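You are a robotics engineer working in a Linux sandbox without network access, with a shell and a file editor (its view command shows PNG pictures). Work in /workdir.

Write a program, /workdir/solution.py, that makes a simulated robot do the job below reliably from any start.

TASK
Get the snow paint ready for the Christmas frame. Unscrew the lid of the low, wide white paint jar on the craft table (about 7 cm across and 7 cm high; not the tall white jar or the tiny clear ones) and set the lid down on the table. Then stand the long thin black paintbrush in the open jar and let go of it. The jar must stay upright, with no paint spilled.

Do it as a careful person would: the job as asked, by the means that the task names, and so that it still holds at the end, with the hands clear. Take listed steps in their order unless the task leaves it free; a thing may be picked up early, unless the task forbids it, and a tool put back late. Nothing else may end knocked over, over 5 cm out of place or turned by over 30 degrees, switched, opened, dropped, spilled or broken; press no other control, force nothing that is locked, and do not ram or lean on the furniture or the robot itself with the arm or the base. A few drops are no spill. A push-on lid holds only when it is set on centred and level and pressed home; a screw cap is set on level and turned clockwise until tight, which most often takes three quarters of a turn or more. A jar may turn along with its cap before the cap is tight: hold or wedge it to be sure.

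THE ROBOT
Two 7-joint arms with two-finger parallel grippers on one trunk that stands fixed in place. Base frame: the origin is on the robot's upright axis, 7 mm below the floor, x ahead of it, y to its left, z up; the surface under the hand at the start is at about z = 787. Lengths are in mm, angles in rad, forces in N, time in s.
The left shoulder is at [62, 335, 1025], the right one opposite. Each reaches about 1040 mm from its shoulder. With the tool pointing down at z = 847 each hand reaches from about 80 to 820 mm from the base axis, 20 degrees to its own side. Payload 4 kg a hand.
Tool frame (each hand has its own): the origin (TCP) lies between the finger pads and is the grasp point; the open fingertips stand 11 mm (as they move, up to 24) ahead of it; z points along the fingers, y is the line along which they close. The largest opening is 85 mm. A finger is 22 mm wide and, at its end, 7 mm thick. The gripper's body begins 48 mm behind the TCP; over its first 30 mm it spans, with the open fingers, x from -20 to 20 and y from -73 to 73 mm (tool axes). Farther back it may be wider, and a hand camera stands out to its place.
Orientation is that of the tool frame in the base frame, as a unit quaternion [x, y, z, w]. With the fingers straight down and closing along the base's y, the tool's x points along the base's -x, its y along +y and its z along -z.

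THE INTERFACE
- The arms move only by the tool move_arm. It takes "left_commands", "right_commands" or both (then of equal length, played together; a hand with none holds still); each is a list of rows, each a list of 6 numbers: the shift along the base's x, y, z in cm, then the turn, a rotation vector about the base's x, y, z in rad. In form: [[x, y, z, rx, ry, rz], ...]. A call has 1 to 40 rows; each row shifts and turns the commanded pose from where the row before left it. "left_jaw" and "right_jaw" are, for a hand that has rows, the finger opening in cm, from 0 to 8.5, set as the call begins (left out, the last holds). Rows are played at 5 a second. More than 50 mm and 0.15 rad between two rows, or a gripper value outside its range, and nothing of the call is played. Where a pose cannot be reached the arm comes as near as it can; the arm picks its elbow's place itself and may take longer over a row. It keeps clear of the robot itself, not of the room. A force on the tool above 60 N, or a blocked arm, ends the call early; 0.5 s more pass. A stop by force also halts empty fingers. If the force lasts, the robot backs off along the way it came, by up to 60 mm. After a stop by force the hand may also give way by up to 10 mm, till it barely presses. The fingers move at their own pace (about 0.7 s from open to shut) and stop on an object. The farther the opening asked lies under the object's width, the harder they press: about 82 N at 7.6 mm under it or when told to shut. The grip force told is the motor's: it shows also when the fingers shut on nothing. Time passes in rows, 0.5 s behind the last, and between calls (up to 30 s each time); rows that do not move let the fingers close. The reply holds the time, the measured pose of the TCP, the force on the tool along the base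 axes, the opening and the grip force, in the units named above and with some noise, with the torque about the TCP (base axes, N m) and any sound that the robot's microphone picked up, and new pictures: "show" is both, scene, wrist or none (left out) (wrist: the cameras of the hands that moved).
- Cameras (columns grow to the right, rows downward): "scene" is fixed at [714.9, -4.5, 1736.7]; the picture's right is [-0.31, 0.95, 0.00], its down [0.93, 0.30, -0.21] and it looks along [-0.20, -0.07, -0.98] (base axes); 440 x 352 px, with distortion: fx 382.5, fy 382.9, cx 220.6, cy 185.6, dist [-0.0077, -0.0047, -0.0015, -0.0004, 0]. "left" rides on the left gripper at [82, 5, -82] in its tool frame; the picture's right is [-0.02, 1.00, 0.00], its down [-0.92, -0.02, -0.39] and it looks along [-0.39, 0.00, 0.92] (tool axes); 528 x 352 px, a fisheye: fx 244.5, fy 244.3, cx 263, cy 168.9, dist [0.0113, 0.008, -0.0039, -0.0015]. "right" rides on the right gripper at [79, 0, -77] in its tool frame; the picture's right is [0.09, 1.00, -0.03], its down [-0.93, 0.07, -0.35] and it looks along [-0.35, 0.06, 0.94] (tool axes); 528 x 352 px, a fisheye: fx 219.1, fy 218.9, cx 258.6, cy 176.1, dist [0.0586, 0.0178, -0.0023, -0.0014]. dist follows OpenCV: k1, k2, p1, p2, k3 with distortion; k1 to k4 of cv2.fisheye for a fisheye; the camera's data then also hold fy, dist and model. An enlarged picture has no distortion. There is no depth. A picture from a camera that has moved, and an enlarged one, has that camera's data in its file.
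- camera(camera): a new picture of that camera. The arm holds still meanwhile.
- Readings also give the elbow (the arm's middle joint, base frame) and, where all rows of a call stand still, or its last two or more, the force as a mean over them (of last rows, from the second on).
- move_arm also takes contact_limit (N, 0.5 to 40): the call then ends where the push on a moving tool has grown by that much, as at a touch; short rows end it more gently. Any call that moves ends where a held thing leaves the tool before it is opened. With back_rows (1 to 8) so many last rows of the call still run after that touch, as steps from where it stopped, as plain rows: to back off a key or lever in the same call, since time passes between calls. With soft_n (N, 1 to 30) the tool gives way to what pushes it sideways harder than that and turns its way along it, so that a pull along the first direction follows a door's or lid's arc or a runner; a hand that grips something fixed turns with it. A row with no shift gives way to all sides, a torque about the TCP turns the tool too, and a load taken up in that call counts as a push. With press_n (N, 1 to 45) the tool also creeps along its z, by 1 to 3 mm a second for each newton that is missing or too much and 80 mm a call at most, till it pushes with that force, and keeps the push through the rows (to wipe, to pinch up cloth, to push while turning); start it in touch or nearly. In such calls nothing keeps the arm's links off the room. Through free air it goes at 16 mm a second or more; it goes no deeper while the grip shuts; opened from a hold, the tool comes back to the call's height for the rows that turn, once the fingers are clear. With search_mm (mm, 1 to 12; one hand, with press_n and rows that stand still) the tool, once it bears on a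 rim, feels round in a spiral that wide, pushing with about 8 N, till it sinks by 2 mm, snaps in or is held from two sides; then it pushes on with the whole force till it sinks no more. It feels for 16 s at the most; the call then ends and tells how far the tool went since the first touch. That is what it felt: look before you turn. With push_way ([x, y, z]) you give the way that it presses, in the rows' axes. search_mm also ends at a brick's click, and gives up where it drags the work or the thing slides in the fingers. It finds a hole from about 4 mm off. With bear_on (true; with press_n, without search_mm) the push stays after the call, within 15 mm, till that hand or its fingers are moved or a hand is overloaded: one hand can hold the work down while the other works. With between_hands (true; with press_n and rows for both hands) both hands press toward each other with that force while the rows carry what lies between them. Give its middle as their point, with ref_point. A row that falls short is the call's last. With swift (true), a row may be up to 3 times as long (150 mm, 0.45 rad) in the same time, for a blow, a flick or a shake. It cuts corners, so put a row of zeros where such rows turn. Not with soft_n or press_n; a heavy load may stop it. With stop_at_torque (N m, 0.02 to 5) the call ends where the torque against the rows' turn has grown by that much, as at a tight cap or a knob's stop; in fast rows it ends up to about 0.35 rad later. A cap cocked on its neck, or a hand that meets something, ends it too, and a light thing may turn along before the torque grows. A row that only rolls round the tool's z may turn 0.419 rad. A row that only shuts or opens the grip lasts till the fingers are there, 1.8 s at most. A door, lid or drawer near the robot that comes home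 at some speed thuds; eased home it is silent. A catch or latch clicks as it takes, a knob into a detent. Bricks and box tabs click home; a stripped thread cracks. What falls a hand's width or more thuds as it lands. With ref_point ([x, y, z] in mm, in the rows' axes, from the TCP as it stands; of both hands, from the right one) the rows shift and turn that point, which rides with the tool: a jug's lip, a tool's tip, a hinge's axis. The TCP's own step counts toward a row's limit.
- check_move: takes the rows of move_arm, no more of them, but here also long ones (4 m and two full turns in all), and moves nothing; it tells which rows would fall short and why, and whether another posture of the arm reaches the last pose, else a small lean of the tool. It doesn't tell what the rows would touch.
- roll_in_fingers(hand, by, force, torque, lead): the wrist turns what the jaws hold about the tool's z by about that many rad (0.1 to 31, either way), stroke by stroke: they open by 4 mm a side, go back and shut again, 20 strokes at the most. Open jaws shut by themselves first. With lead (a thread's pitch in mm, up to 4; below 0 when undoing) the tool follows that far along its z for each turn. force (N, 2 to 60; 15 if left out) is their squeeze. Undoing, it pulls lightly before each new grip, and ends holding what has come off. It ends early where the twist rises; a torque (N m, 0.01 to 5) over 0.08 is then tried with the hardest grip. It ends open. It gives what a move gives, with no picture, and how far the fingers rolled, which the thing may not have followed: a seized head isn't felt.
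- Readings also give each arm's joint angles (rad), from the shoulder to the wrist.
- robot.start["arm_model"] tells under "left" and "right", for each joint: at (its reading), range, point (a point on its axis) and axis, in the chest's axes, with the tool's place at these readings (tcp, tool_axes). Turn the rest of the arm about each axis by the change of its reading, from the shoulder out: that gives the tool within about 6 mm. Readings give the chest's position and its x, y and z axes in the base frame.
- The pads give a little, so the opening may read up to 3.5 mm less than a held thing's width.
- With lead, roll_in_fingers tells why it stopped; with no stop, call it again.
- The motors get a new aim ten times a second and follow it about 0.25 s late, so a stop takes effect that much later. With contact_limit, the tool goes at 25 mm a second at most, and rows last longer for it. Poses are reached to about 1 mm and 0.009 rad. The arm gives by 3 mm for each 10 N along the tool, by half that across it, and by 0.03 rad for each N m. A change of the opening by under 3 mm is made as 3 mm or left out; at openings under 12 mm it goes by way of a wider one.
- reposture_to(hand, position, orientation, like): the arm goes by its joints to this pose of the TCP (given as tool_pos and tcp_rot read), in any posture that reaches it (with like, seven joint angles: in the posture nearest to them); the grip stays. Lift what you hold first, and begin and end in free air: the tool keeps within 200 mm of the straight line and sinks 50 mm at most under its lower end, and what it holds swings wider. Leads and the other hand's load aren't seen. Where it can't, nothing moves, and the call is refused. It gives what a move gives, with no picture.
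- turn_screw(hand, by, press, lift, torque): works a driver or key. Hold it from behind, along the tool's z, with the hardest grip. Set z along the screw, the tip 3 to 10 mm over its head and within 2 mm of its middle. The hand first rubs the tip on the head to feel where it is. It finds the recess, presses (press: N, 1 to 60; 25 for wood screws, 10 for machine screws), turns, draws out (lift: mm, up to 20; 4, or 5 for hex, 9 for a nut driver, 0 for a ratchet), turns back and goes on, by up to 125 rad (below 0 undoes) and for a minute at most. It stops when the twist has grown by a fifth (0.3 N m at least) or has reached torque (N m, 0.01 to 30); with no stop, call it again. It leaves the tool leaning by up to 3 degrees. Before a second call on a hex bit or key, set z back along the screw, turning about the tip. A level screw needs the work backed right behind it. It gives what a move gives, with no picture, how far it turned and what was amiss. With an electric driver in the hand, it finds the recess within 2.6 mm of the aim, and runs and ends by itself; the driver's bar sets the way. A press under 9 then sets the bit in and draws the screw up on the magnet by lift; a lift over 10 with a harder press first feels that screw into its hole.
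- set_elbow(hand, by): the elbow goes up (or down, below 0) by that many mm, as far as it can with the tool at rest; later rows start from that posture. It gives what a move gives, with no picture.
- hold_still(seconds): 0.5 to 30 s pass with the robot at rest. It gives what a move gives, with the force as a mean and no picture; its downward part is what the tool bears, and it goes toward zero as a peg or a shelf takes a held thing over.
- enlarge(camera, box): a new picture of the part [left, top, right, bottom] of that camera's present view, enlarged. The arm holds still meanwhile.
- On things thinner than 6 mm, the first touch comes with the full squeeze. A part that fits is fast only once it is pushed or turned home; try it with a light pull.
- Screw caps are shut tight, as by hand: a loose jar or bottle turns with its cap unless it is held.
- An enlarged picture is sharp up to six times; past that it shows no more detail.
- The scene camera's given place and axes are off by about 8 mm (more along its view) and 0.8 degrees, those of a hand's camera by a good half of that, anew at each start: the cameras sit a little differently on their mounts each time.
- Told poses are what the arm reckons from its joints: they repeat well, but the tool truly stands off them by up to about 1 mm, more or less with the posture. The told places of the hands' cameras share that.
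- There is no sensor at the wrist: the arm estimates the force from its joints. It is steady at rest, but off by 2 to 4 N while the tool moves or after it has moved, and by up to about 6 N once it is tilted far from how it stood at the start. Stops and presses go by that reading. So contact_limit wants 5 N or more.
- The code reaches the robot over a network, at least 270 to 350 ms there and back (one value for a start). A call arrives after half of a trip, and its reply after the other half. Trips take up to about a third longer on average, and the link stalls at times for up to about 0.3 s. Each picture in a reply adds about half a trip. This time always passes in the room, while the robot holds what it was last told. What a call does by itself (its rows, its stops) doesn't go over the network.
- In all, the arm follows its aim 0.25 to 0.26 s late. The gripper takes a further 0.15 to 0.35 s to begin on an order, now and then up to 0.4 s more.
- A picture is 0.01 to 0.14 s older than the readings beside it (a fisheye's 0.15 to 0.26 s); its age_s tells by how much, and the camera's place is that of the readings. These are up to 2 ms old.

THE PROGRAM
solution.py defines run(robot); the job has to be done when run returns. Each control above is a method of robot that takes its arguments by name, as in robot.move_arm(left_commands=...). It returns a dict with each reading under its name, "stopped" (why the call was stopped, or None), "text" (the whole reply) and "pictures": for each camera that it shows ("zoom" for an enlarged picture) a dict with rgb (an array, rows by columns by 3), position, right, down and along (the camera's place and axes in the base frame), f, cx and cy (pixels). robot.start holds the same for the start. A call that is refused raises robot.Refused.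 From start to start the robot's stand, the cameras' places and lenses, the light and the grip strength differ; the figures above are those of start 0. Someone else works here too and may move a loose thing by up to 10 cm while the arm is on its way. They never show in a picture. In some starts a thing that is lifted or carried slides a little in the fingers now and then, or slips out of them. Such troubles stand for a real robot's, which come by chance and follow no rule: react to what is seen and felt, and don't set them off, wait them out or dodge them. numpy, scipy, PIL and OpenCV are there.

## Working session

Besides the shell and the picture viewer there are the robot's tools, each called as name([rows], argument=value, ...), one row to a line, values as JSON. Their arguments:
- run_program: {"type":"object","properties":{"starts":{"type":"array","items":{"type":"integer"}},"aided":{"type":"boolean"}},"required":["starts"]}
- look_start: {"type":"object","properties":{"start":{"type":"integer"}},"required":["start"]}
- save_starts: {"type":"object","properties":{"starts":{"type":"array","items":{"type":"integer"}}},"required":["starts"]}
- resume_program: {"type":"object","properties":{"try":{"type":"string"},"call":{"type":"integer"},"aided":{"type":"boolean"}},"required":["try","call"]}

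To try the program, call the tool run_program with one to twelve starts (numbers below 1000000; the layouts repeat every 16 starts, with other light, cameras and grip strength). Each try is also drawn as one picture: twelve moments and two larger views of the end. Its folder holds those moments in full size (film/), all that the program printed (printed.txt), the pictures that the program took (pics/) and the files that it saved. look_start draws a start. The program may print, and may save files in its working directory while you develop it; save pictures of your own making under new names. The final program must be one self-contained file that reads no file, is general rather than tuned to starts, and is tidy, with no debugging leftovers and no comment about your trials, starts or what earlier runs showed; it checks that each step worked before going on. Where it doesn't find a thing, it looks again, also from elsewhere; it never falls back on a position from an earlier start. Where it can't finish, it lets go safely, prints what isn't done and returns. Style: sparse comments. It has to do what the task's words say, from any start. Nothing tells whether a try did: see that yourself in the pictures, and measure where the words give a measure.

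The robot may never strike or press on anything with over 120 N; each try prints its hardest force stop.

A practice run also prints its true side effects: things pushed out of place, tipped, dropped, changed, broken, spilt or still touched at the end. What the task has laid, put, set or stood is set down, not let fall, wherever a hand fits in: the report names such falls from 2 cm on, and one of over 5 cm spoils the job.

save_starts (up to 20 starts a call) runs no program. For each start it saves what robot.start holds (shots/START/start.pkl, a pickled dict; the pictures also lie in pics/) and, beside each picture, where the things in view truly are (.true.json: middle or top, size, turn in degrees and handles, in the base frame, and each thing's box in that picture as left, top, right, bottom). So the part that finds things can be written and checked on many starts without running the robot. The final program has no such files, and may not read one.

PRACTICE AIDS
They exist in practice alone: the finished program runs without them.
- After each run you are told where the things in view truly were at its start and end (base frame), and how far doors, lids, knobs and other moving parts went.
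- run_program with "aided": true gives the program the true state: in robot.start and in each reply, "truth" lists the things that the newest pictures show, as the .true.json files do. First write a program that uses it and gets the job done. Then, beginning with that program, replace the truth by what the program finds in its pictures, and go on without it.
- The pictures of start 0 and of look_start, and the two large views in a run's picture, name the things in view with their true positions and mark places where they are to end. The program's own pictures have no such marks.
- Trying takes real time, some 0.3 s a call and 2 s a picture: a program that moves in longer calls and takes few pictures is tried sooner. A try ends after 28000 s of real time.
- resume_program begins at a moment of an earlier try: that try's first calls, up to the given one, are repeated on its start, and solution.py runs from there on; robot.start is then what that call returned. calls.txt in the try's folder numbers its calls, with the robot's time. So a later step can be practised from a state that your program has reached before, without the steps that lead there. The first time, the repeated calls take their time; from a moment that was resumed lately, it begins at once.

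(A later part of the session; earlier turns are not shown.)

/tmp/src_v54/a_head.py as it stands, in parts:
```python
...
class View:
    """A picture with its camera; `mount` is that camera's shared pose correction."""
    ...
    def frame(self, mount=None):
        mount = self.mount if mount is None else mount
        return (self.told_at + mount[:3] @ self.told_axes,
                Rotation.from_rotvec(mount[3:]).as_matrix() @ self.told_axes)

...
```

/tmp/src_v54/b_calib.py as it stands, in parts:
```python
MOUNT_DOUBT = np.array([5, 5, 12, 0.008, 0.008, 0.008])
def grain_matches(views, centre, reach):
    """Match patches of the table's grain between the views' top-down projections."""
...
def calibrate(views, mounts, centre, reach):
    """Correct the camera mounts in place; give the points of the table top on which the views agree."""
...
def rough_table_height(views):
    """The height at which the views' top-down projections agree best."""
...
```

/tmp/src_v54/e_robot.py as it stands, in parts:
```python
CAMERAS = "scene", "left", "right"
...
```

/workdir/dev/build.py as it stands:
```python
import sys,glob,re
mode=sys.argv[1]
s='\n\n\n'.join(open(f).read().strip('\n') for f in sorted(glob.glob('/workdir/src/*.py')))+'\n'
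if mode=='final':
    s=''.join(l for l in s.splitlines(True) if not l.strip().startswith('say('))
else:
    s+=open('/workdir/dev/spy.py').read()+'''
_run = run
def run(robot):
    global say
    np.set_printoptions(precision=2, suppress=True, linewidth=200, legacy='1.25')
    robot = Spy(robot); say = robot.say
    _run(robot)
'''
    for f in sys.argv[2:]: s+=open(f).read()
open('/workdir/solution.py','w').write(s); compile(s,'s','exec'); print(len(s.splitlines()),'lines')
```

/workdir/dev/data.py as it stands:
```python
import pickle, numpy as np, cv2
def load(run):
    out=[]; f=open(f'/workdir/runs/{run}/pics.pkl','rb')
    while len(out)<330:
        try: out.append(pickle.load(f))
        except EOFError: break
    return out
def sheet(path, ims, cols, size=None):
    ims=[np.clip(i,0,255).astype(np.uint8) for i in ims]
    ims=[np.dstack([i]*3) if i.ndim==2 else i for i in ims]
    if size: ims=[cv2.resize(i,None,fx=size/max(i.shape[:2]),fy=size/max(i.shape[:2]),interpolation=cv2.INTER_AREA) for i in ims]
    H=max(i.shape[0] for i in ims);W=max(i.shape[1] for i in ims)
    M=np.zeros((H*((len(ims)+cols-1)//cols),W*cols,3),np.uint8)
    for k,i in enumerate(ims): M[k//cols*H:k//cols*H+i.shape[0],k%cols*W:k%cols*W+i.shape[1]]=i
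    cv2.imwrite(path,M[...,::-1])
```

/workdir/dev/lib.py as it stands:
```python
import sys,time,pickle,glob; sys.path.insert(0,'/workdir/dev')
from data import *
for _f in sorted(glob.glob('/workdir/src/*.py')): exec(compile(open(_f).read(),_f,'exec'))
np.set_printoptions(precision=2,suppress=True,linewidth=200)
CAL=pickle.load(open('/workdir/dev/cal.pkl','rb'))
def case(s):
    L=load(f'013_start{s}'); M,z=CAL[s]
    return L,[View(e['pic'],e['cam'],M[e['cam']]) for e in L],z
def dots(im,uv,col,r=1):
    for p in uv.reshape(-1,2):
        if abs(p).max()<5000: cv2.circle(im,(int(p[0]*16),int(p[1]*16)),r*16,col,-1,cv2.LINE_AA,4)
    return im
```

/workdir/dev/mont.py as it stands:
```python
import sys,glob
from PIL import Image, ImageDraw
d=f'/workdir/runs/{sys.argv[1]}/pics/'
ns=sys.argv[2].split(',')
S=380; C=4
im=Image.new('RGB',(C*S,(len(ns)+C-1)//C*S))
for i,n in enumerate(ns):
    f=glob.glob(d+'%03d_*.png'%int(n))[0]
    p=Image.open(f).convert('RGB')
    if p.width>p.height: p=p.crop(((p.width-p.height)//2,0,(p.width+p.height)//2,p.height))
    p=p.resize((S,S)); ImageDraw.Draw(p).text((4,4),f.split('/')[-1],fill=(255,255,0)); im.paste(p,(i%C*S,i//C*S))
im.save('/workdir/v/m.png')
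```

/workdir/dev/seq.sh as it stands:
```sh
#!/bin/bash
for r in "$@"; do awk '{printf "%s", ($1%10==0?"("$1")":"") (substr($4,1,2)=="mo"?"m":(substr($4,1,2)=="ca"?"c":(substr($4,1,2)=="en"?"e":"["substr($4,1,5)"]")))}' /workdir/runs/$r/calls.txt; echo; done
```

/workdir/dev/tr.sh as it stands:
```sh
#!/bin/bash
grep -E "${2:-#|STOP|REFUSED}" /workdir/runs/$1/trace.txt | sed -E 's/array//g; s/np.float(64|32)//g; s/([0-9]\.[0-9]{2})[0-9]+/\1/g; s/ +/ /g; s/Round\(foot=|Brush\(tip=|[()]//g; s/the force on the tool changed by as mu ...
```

```bash
cd /workdir; dev/seq.sh 054_start411099; echo; dev/seq.sh 054_start422108; head -c 600 runs/054_start411099/calls.txt; ls runs/054_start411099/pics | tr '\n' ' ' | sed 's/[0-9a-z_]*\.json//g; s/\.png//g'
```

```text
ccc[repos]m[repos]mcc(10)cecemmmcec(20)emmmcecemm(30)mcecemccem(40)mmmmmmmmmm(50)mmmmmmmmmm(60)mmmccmmmmm(70)mmmccmmmmm(80)mmmccmmmmm(90)mmmccmmmmm(100)mmmcccce[check]m(110)cemcmmmmcm(120)mmcececccc(130)emmcecemmm(140)cecececmcc(150)ccecececec(160)ececececem(170)ccccececec(180)ececececec(190)emccccecec(200)ececececec(210)emccccecec(220)ececececec(230)ececem

ccc[repos]m[repos]mcc(10)cecemmmcec(20)emccemmmmm(30)mmmmmmmmmm(40)mmmmmmmmmm(50)mmmccmmmmm(60)mmmcccce[check]m(70)cemcmmmmcm(80)mmcececemm(90)cecemmmcec(100)ececm
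1 0.9 s camera
2 1.4 s camera
3 1.9 s camera
4 25.6 s reposture_to
5 26.6 s move_arm
6 37.4 s reposture_to
7 38.5 s move_arm
8 38.8 s camera
9 39.3 s camera
10 41.2 s camera
11 41.7 s enlarge
12 42.2 s camera
13 42.8 s enlarge
14 44.3 s move_arm
15 45.4 s move_arm
16 47.2 s move_arm
17 47.6 s camera
18 48.1 s enlarge
19 48.7 s camera
20 49.2 s enlarge
21 54.1 s move_arm
22 55.1 s move_arm
23 57.6 s move_arm
24 57.9 s camera
25 58.5 s enlarge
26 59.0 s camera
27 59.5 s enlarge
28 61.1 s move_arm
29 62.2 s move_arm
30 64.0 s move_arm
31 64.4 s camera
32 64.9 s enlarge
33 65.4 s camera
34 65.9 s  000_left  000_right  000_scene  001_scene  002_left  003_right  010_left  011_right  012_left  013_zoom  014_right  015_zoom  020_left  021_zoom  023_right  024_zoom  029_left  030_zoom  031_right  032_zoom  037_left  038_zoom  040_right  041_zoom  044_left  045_right  046_zoom  080_left  081_right  092_left  093_right  104_left  105_right  116_left  117_right  128_scene  129_left  130_right  131_scene  132_zoom  135_right  136_zoom  138_right  144_right  149_left  150_zoom  151_right  152_zoom  153_scene  154_left  155_right  156_left  157_zoom  161_left  162_zoom  163_right  164_zoom  168_left  169_zoom  170_right  171_zoom  172_left  173_zoom  175_right  177_scene  178_left  179_right  180_scene  181_zoom  182_scene  183_zoom  184_scene  185_zoom  186_scene  187_zoom  188_left  189_zoom  190_left  191_zoom  192_right  194_zoom  195_right  196_zoom  197_right  198_zoom  200_scene  201_left  202_right  203_scene  204_zoom  205_scene  206_zoom  207_scene  208_zoom  209_scene  210_zoom  211_left  212_zoom  213_left  214_zoom  215_right  217_zoom  218_right  219_zoom  220_right  221_zoom  223_scene  224_left  225_right  226_scene  227_zoom  228_scene  229_zoom  230_scene  231_zoom  232_scene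  233_zoom  234_left  235_zoom  236_left  237_zoom  238_right  240_zoom  241_right  242_zoom  244_scene  245_left  246_right  247_scene  248_zoom  249_scene  250_zoom  251_scene  252_zoom  253_scene  254_zoom  255_left  256_zoom  257_left  258_zoom  259_left  260_zoom  261_right  263_zoom  264_right  265_zoom  266_right  267_zoom 
```

View /workdir/runs/054_start411099/film.png

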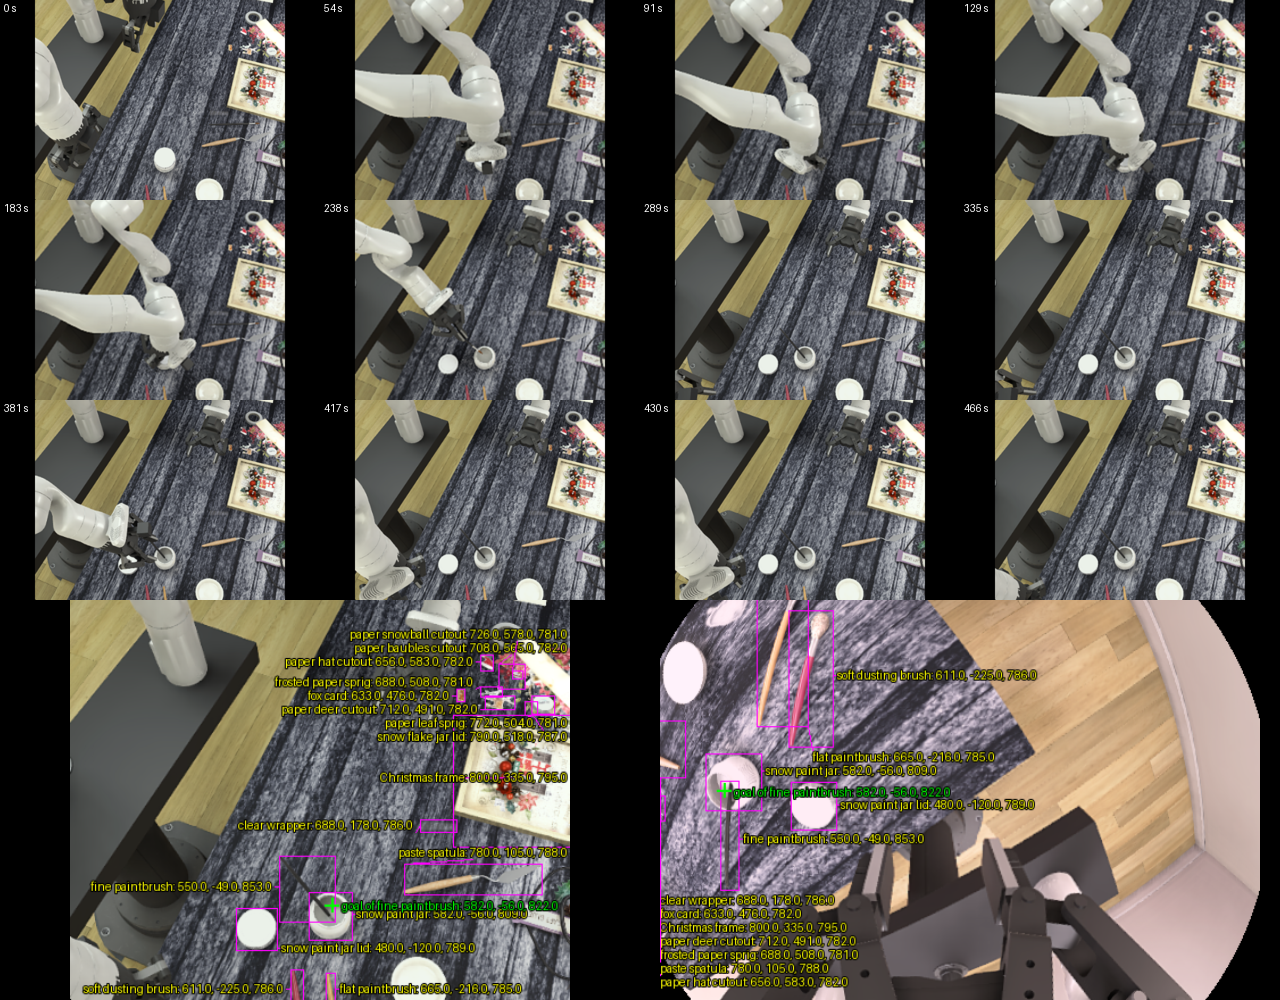

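```bash
cd /workdir; python3 dev/mont.py 054_start411099 30,32,38,41,44,46,80,81,169,171,173,175; python3 dev/build.py dev
```

```text
1069 lines
```

View /workdir/v/m.png

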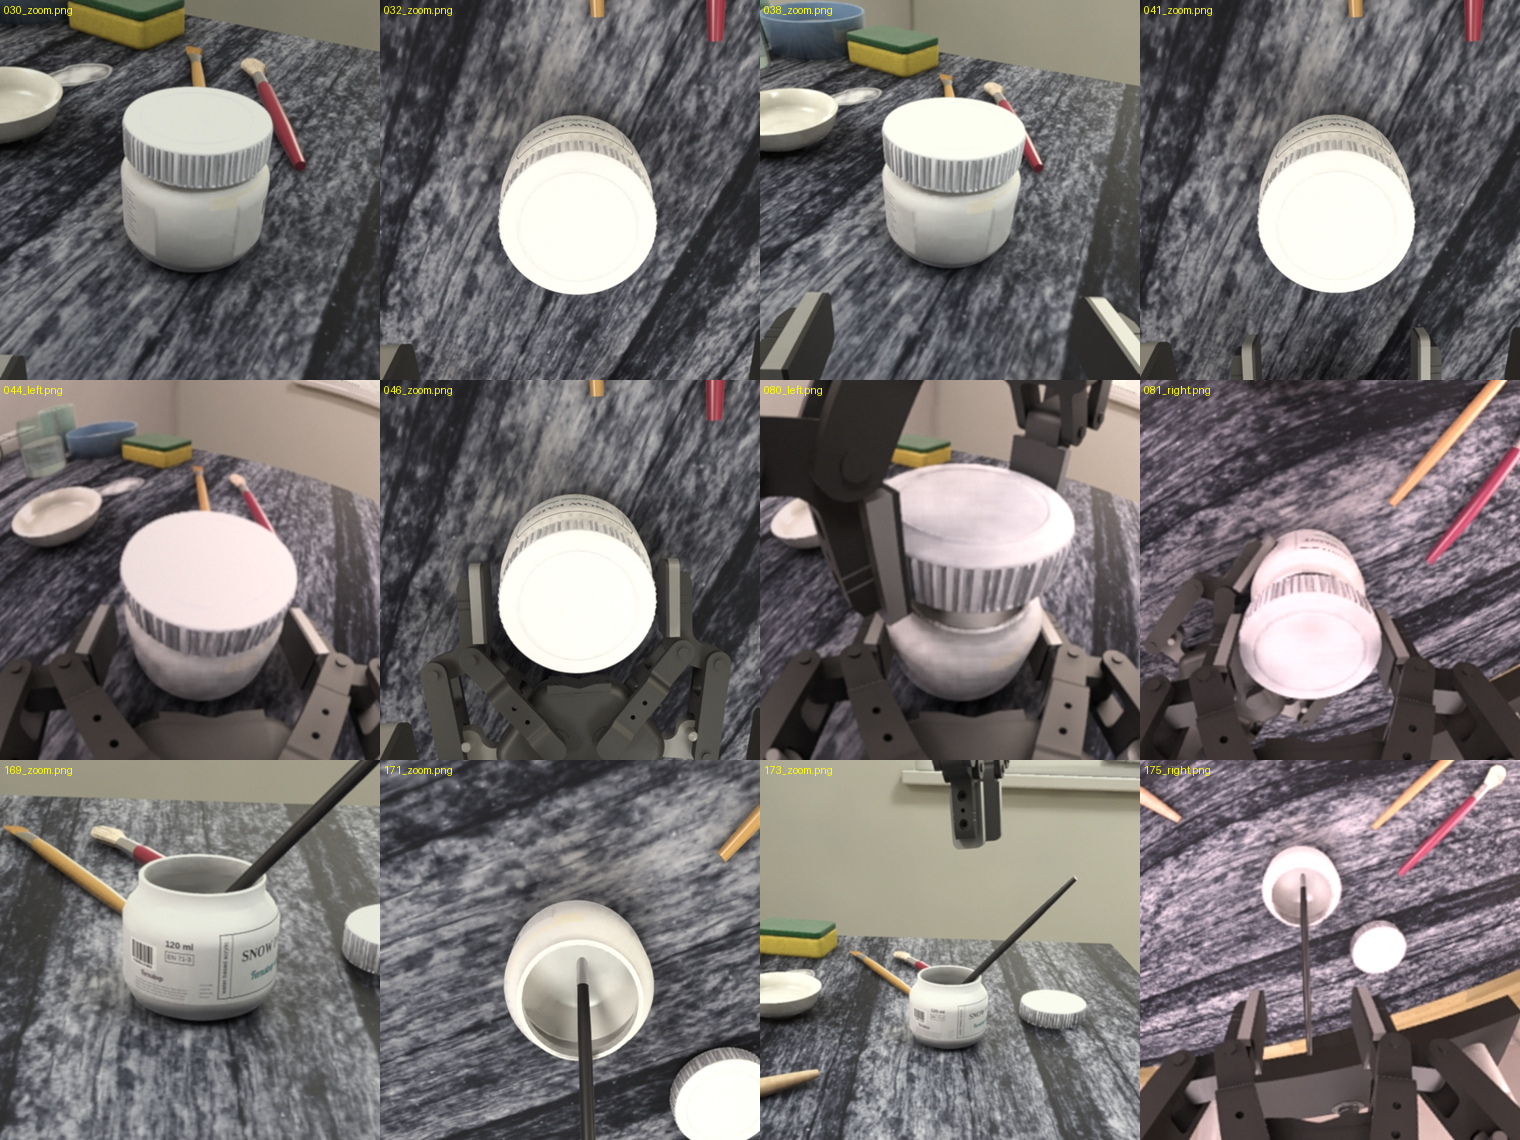

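run_program(starts=[411099], aided=true)

```text
start 411099: the program ran to its end; ended at 354 s after 205 calls; force stops 0; side effects: none; picture: runs/055_start411099/film.png
truly, at the start (base frame, mm): snow paint jar middle [585.0, -64.0, 809.0], turned -90.0 degrees; fine paintbrush middle [752.0, 160.0, 784.0], turned 26.0 degrees; snow paint jar lid middle [585.0, -64.0, 839.0], turned -90.0 degrees; soft dusting brush middle [611.0, -225.0, 786.0], turned -55.0 degrees; flat paintbrush middle [665.0, -216.0, 785.0], turned -58.0 degrees; small sorting dish middle [750.0, -98.0, 794.0], turned -125.0 degrees; clear wrapper middle [688.0, 178.0, 786.0], its own corners [[654.0, 181.0, 781.0], [662.0, 157.0, 781.0], [720.0, 183.0, 781.0], [715.0, 197.0, 781.0]], 72% lying open
truly, at the end (base frame, mm): snow paint jar middle [583.0, -55.0, 809.0], turned -168.0 degrees; fine paintbrush middle [551.0, -48.0, 852.0], turned -14.0 degrees; fox card middle [633.0, 476.0, 782.0], turned -69.0 degrees; clear wrapper middle [688.0, 178.0, 786.0], its own corners [[654.0, 181.0, 781.0], [662.0, 157.0, 781.0], [720.0, 183.0, 781.0], [715.0, 197.0, 781.0]], 72% lying open; paper deer cutout middle [712.0, 491.0, 782.0], turned 26.0 degrees; frosted paper sprig middle [688.0, 508.0, 781.0], turned 48.0 degrees; Christmas frame middle [800.0, 335.0, 795.0], turned -83.0 degrees; soft dusting brush middle [611.0, -225.0, 786.0], turned -55.0 degrees; paper hat cutout middle [656.0, 583.0, 782.0], turned 104.0 degrees; snow paint jar lid middle [480.0, -112.0, 789.0], turned -98.0 degrees; paper leaf sprig middle [772.0, 504.0, 781.0], turned -65.0 degrees; paste spatula middle [780.0, 105.0, 788.0], turned -144.0 degrees; paper baubles cutout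 middle [708.0, 565.0, 782.0], turned -128.0 degrees; snow flake jar lid middle [790.0, 518.0, 787.0], turned -145.0 degrees; plywood sledge shape middle [690.0, 599.0, 783.0], turned 73.0 degrees; paper snowball cutout middle [726.0, 578.0, 781.0], turned 14.0 degrees
Done: the lid lies on the table and the brush stands in the jar.
```

```bash
cd /workdir; cp /tmp/final_v54.py solution.py; dev/tr.sh 055_start411099 '#|TRUTH snow paint jar \[|STOP' | cut -c1-150 | head -80
```

```text
 TRUTH snow paint jar [585.0, -64.0, 809.0] -90.0 0 [781.0, 838.0]
 # search [581.52, -63.05, 772.36], scale=1.01, score=0.95 [581.52, -63.05, 772.36], scale=1.01, score=0.95
 # table 770.20 705
 # jar [584.91, -63.99, 770.91], scale=0.99, score=0.63
 # jar [585.23, -64.38, 772.54], scale=0.99, score=0.63
21 move_arm t=54.0 L [579.0,-53.5,804.6] F[-3.4,2.2,1.4] Mz0.42 o85.2 g0.1 q[0.6,1.1,0.4,2.0,0.7,-1.4,-0.3] STOP stopped in row 5 left hand: touch
 # jar [584.99, -64.02, 771.48], scale=0.99, score=0.62
 # jar [585.13, -63.89, 771.62], scale=0.99, score=0.62
35 move_arm t=71.0 L [578.9,-54.5,804.8] F[-2.7,1.9,3.5] Mz0.33 o85.2 g0.0 q[0.6,1.1,0.3,2.0,0.7,-1.4,-0.3] STOP stopped in row 5 left hand: touch
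 # jar [585.02, -63.84, 771.45], scale=0.99, score=0.62
 # jar [585.12, -63.89, 771.66], scale=0.99, score=0.61
 # jar [585.8 , -64.81, 773.47], scale=0.99, score=0.53
 TRUTH snow paint jar [587.0, -65.0, 809.0] -90.0 0 [781.0, 838.0]
 TRUTH snow paint jar [585.0, -64.0, 809.0] -89.0 0 [781.0, 838.0]
 TRUTH snow paint jar [586.0, -65.0, 812.0] -89.0 1 [782.0, 841.0]
 # pull 0.09
 TRUTH snow paint jar [587.0, -65.0, 810.0] -89.0 0 [781.0, 838.0]
 TRUTH snow paint jar [586.0, -65.0, 812.0] -89.0 1 [782.0, 841.0]
 # pull 0.10
 TRUTH snow paint jar [587.0, -65.0, 810.0] -88.0 0 [782.0, 839.0]
 TRUTH snow paint jar [587.0, -65.0, 812.0] -88.0 1 [782.0, 841.0]
 # pull 0.19
 TRUTH snow paint jar [587.0, -66.0, 810.0] -88.0 0 [781.0, 839.0]
 TRUTH snow paint jar [587.0, -65.0, 812.0] -88.0 1 [783.0, 841.0]
 # pull 0.10
 TRUTH snow paint jar [587.0, -66.0, 810.0] -88.0 0 [781.0, 839.0]
 # pull 6.59
 # parted 0.32 0.38
 TRUTH snow paint jar [585.0, -61.0, 810.0] -14.0 0 [781.0, 838.0]
 TRUTH snow paint jar [583.0, -63.0, 810.0] -17.0 0 [781.0, 838.0]
 # pull 8.0
 # parted 0.27 0.31
 TRUTH snow paint jar [585.0, -61.0, 809.0] -17.0 0 [781.0, 838.0]
 TRUTH snow paint jar [584.0, -58.0, 810.0] 58.0 0 [781.0, 838.0]
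 # pull 7.5
 # parted 0.25 0.27
 TRUTH snow paint jar [585.0, -60.0, 810.0] 55.0 1 [781.0, 839.0]
 TRUTH snow paint jar [585.0, -57.0, 810.0] 126.0 0 [781.0, 838.0]
 TRUTH snow paint jar [584.0, -60.0, 809.0] 122.0 0 [781.0, 838.0]
 # pull 7.70
 # parted 0.27 0.24
 TRUTH snow paint jar [584.0, -57.0, 810.0] 121.0 1 [781.0, 838.0]
 TRUTH snow paint jar [581.0, -54.0, 810.0] -167.0 1 [781.0, 838.0]
 # pull 7.60
 TRUTH snow paint jar [583.0, -54.0, 810.0] -170.0 1 [781.0, 839.0]
 # parted 0.28 0.24
 TRUTH snow paint jar [581.0, -55.0, 810.0] -170.0 0 [781.0, 838.0]
 # table 778.73 885
 # jar [581.74, -54.31, 781.2 ], scale=1.01, score=0.94
 # jar [581.77, -54.47, 781.6 ], scale=1.01, score=0.92
 # jar [581.96, -54.66, 781.9 ], scale=1.00, score=0.95
 # pull 6.59
 # parted 0.49 0.27
161 move_arm t=290.2 R [480.1,-112.4,800.5] F[1.2,-0.2,-0.2] Mz-0.05 o64.0 g62.4 q[0.5,0.7,-0.0,1.7,0.0,0.7,-2.2] STOP stopped in row 11 right hand: t
 # put down [ 479.64 -112.66 799.73] [ 480.1 -112.4 800.5] True
 # part 39, 180 0.51 2
 # brush scene [832.52, 196.84, 781.73], way=[0.9 , 0.43, 0. ], score=0.29 [834.28, 195.46, 781.73], way=[0.9 , 0.43, 0. ], score=0.50
 # grasp 94, 0, 42 None
 # part 39, 180 0.31 4
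 # over brush [833.94, 199.67, 781.73], way=[0.9 , 0.44, 0. ], score=0.31
 # part 39, 180 0.21 1
 # over brush [834.84, 200.1 , 781.73], way=[0.9 , 0.44, 0. ], score=0.20
177 move_arm t=319.2 R [743.5,156.9,806.3] F[1.2,0.7,-1.2] Mz-0.1 o24.1 g0.7 q[0.6,1.1,-0.2,1.1,0.9,0.4,-0.9] STOP stopped in row 8 right hand: touch
 # part 39, 180 0.08 1
 # jar [582.92, -56.79, 780.1 ], scale=0.99, score=0.65
 # part 39, 180 0.26 3
 # held [578.38, -54.64, 854.6 ], way=[ 0.97, -0.26, 0.02], score=0.25 [54.99, 0. , 83.99], way=[ 0.75, -0. , 0.66], score=0.25
 TRUTH snow paint jar [583.0, -55.0, 809.0] -168.0 0 [781.0, 838.0]
 # still [581.6 , -56.39, 779.93], scale=0.99, score=0.84 [-0.32 -0.24 0.24]
 # jar [581.58, -56.45, 779.96], scale=0.99, score=0.85
 # lean [166.73 41.54] 0.95 0.60
 # stands [601.74, -61.21, 789.01], way=[ 0.65, -0.15, -0.75], score=0.76
```

```bash
cd /workdir/dev; cat > t_c1.py <<'E'
from lib import *
L=load('055_start411099'); M={c:np.zeros(6) for c in CAMERAS}
V={e['n']:View(e['pic'],e['cam'],M[e['cam']]) for e in L[3:20]}; V0=[View(e['pic'],e['cam'],M[e['cam']]) for e in L[:3]]
print([(v.camera,v.told_at) for v in V0+[V[8],V[9]]])
z=rough_table_height(V0); print('rough',z)
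for views,r in ((V0,40),(V0,10),(V0+[V[8],V[9]],16),(V0+[V[8],V[9]],6),(V0+[V[8],V[9]],16),(V0+[V[8],V[9]],6),(V0+[V[8],V[9]],6)):
    m=grain_matches(views,np.array([600,0,z]),r)
    p=calibrate(views,M,np.array([600,0,z]),r); z=p[0,2]
    print(r,round(z,1),len(p),[(a,b,len(x)) for a,x,b,_,_ in m]); print('    ',*[np.round(M[c]/MOUNT_DOUBT/(1 if c=='scene' else .6),1) for c in M])
sheet('/workdir/v/a.png',[v.rgb for v in V0+[V[8],V[9]]],3)
E
python3 t_c1.py
```

```text
[('scene', array([ 682.7, -276.3, 1686.1])), ('right', array([ 343.6, -172.8, 1137.8])), ('left', array([ 364.2,  126.3, 1208.9])), ('left', array([486.9, 113.1, 980. ])), ('right', array([ 626.8, -134.9, 1022. ]))]
rough 770.0
40 771.7 414 [(0, 1, 127), (0, 2, 142), (1, 2, 186)]
     [ 1.   0.8  1.  -2.1  0.  -0.5] [-0.3 -0.3 -1.1 -0.  -0.5  0.4] [ 0.4 -0.2 -0.5  0.5 -0.  -0.6]
10 771.4 450 [(0, 1, 135), (0, 2, 146), (1, 2, 196)]
     [ 1.   0.9  1.  -2.1 -0.  -0.5] [-0.3 -0.2 -1.2  0.  -0.5  0.4] [ 0.4 -0.2 -0.5  0.5 -0.1 -0.6]
16 769.8 736 [(0, 1, 134), (0, 2, 152), (0, 4, 105), (1, 2, 201), (1, 3, 6), (1, 4, 101), (2, 3, 7), (2, 4, 115), (3, 4, 30)]
     [ 1.6  1.6  1.5 -2.  -0.1 -0.5] [-1.1  0.8 -0.3  0.1 -0.4  0.4] [ 0.2  0.9  0.4  0.7 -0.  -0.6]
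6 770.2 707 [(0, 1, 131), (0, 2, 141), (0, 4, 100), (1, 2, 193), (1, 4, 92), (2, 4, 100)]
     [ 1.5  1.6  1.5 -2.  -0.1 -0.5] [-1.1  0.8 -0.3  0.1 -0.5  0.4] [ 0.1  0.9  0.3  0.7 -0.1 -0.6]
16 778.9 827 [(0, 1, 133), (0, 2, 150), (0, 3, 26), (0, 4, 106), (1, 2, 200), (1, 3, 21), (1, 4, 99), (2, 3, 39), (2, 4, 108), (3, 4, 29)]
     [ 1.2  1.1  0.9 -2.  -0.4 -1.2] [-1.1  2.4 -1.2  0.1  0.  -0.8] [ 0.7  2.  -0.7  0.8  0.6 -1.8]
6 778.9 902 [(0, 1, 129), (0, 2, 140), (0, 3, 41), (0, 4, 100), (1, 2, 192), (1, 3, 56), (1, 4, 89), (2, 3, 78), (2, 4, 98), (3, 4, 52)]
     [ 1.1  1.1  0.9 -2.1 -0.5 -1.3] [-1.2  2.5 -1.3  0.  -0.1 -1. ] [ 0.7  2.  -0.7  0.8  0.6 -1.9]
6 778.9 904 [(0, 1, 129), (0, 2, 139), (0, 3, 41), (0, 4, 100), (1, 2, 191), (1, 3, 56), (1, 4, 89), (2, 3, 80), (2, 4, 97), (3, 4, 52)]
     [ 1.1  1.1  0.9 -2.1 -0.5 -1.3] [-1.2  2.6 -1.3  0.  -0.1 -1. ] [ 0.7  2.  -0.7  0.8  0.6 -1.9]
```

View /workdir/v/a.png

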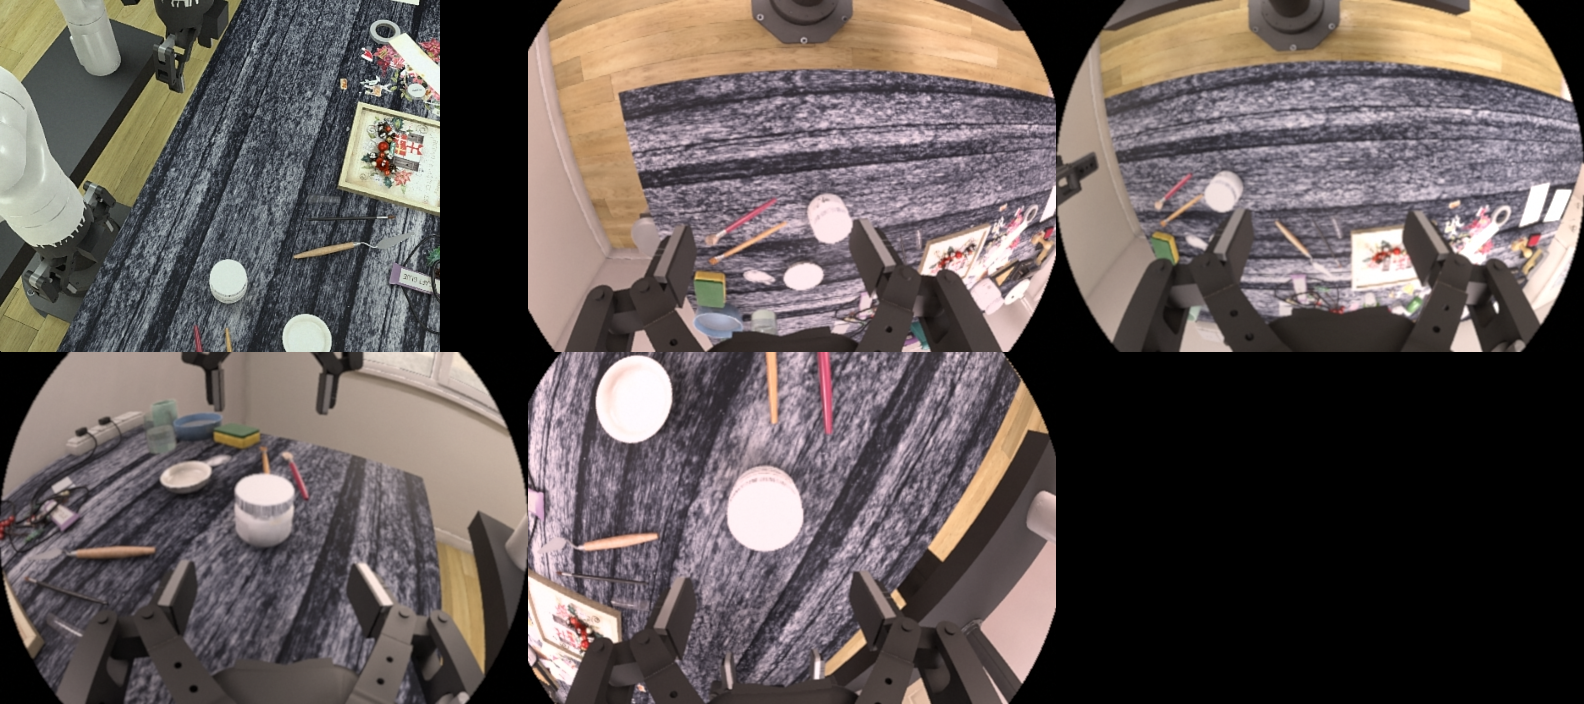

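```bash
cd /workdir/dev; cat > calset.py <<'E'
from lib import *
import os,json,re
from PIL import Image
def pic(f):
    p=json.load(open(f[:-4]+'.json')); p['rgb']=np.array(Image.open(f).convert('RGB')); return p
ZT={}; RUNS={}
for r in sorted(glob.glob('/workdir/runs/0[2-9]*')):
    s=int(re.search(r'start(\d+)',r)[1])
    if os.path.exists(r+'/trace.txt'):
        m=re.search(r'TRUTH snow paint jar \[([^]]*)\] \S+ \S+ \[([\d.]+), ([\d.]+)',open(r+'/trace.txt').read())
        if m: ZT[s%16]=float(m[2])
    F=sorted(glob.glob(r+'/pics/*.png')); late=[f for f in F if int(os.path.basename(f).split('_')[0])>8][:2]
    if len(late)==2 and late[0].endswith('010_left.png') and late[1].endswith('011_right.png'): RUNS[s]=[f'{r}/pics/000_{c}.png' for c in CAMERAS]+late
def views(s):
    M={c:np.zeros(6) for c in CAMERAS}; C=CAMERAS+('left','right')
    return [View(pic(f),c,M[c]) for f,c in zip(RUNS[s],C)],M
E
cat > t_c2.py <<'E'
from calset import *
cv2.setNumThreads(1); out=[]
for s in sorted(RUNS)[int(sys.argv[1])::2]:
    if s%16 not in ZT: continue
    V,M=views(s); z=rough_table_height(V[:3])
    for r in (40,10): z=calibrate(V[:3],M,np.array([600,0,z]),r)[0,2]
    z0=z; M0={c:m.copy() for c,m in M.items()}; row=[s,z0-ZT[s%16]]
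    for R in ((16,6),(40,16,6)):
        z=z0
        for c in M: M[c][:]=M0[c]
        t=time.time()
        for r in R: p=calibrate(V,M,np.array([600,0,z]),r); z=p[0,2]
        t=time.time()-t
        row+=[z-ZT[s%16],sum(len(x) for a,x,b,_,_ in grain_matches(V,np.array([600,0,z]),6) if 3 in (a,b))]
    out.append(row+[t])
np.save(f'/tmp/c2_{sys.argv[1]}.npy',out)
E
(python3 t_c2.py 0 > /tmp/o0 2>&1 & python3 t_c2.py 1; wait); cat /tmp/o0; python3 - <<'E'
import numpy as np
np.set_printoptions(precision=1,suppress=True,linewidth=160)
A=np.r_[np.load('/tmp/c2_0.npy'),np.load('/tmp/c2_1.npy')]; print(len(A)); print(np.percentile(A[:,1:],[0,5,50,95,100],axis=0)); print(A[np.argsort(-abs(A[:,1]))[:6]])
E
```

```text
88
[[-11.3 -10.8   0.   -3.1 229.    1.9]
 [ -7.4  -2.4 255.1  -2.1 255.1   2.4]
 [ -0.    0.1 310.5   0.  310.5   3.4]
 [  6.6   1.8 357.6   1.7 357.6   4.7]
 [ 11.3   2.5 379.    2.6 379.    5. ]]
[[400090.     -11.3     -0.6    230.      -0.6    230.       2.8]
 [ 23027.      11.3     -0.1    350.      -0.1    350.       3.8]
 [ 11067.     -10.4     -0.     299.      -0.     299.       3.6]
 [    10.       9.8     -0.1    305.      -0.     304.       2.2]
 [411099.      -9.5    -10.8      0.      -2.1    229.       3.3]
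 [ 28072.      -8.7      2.5    230.       2.6    230.       4. ]]
```

```bash
cd /workdir/dev; cat > t_c3.py <<'E'
from calset import *
cv2.setNumThreads(1); out=[]; rng=np.random.default_rng(int(sys.argv[1]))
for s in sorted(RUNS)[int(sys.argv[1])::2]:
    if s%16 not in ZT: continue
    V,M=views(s); E={c:rng.normal(0,1.3,6)*MOUNT_DOUBT*(1 if c=='scene' else .6) for c in CAMERAS}
    for v in V: v.told_at,v.told_axes=v.frame(E[v.camera])
    z=rough_table_height(V[:3]); row=[s,z-ZT[s%16]]
    try:
        for views_,R in ((V[:3],(40,10)),(V,(40,16,6))):
            for r in R: p=calibrate(views_,M,np.array([600,0,z]),r); z=p[0,2]
            m=grain_matches(views_,np.array([600,0,z]),6)
            row+=[z-ZT[s%16],min(sum(len(x) for a,x,b,_,_ in m if k in (a,b)) for k in range(len(views_)))]
    except IndexError: row+=[99,0]*((6-len(row))//2)
    out.append(row)
np.save(f'/tmp/c3_{sys.argv[1]}.npy',out)
E
(python3 t_c3.py 0 > /tmp/o0 2>&1 & python3 t_c3.py 1; wait); cat /tmp/o0; python3 - <<'E'
import numpy as np
np.set_printoptions(precision=1,suppress=True,linewidth=160)
A=np.r_[np.load('/tmp/c3_0.npy'),np.load('/tmp/c3_1.npy')]; print(len(A)); print(np.percentile(A[:,1:],[0,5,50,95,100],axis=0)); print(A[np.argsort(-abs(A[:,4]))[:6]]); print(A[np.argsort(A[:,5])[:3]])
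E
```

```text
88
[[-45.  -19.9   5.   -3.1 229. ]
 [-28.  -13.2 261.7  -2.1 255.1]
 [  0.    0.8 348.5   0.1 311.5]
 [ 31.6  14.6 392.6   1.7 357.6]
 [ 49.   24.4 409.    2.8 379. ]]
[[    46.       4.      -5.3    357.      -3.1    295. ]
 [ 21009.      10.      -0.7    295.      -3.1    324. ]
 [ 28072.     -15.     -12.6    279.       2.8    233. ]
 [  6062.      14.      -0.5    330.      -2.7    342. ]
 [334036.      -9.      -2.5    337.       2.5    279. ]
 [367063.       3.      -3.     377.      -2.4    379. ]]
[[411099.      19.      18.5    263.      -2.1    229. ]
 [400090.      10.     -10.1    267.      -0.7    230. ]
 [ 28072.     -15.     -12.6    279.       2.8    233. ]]
```

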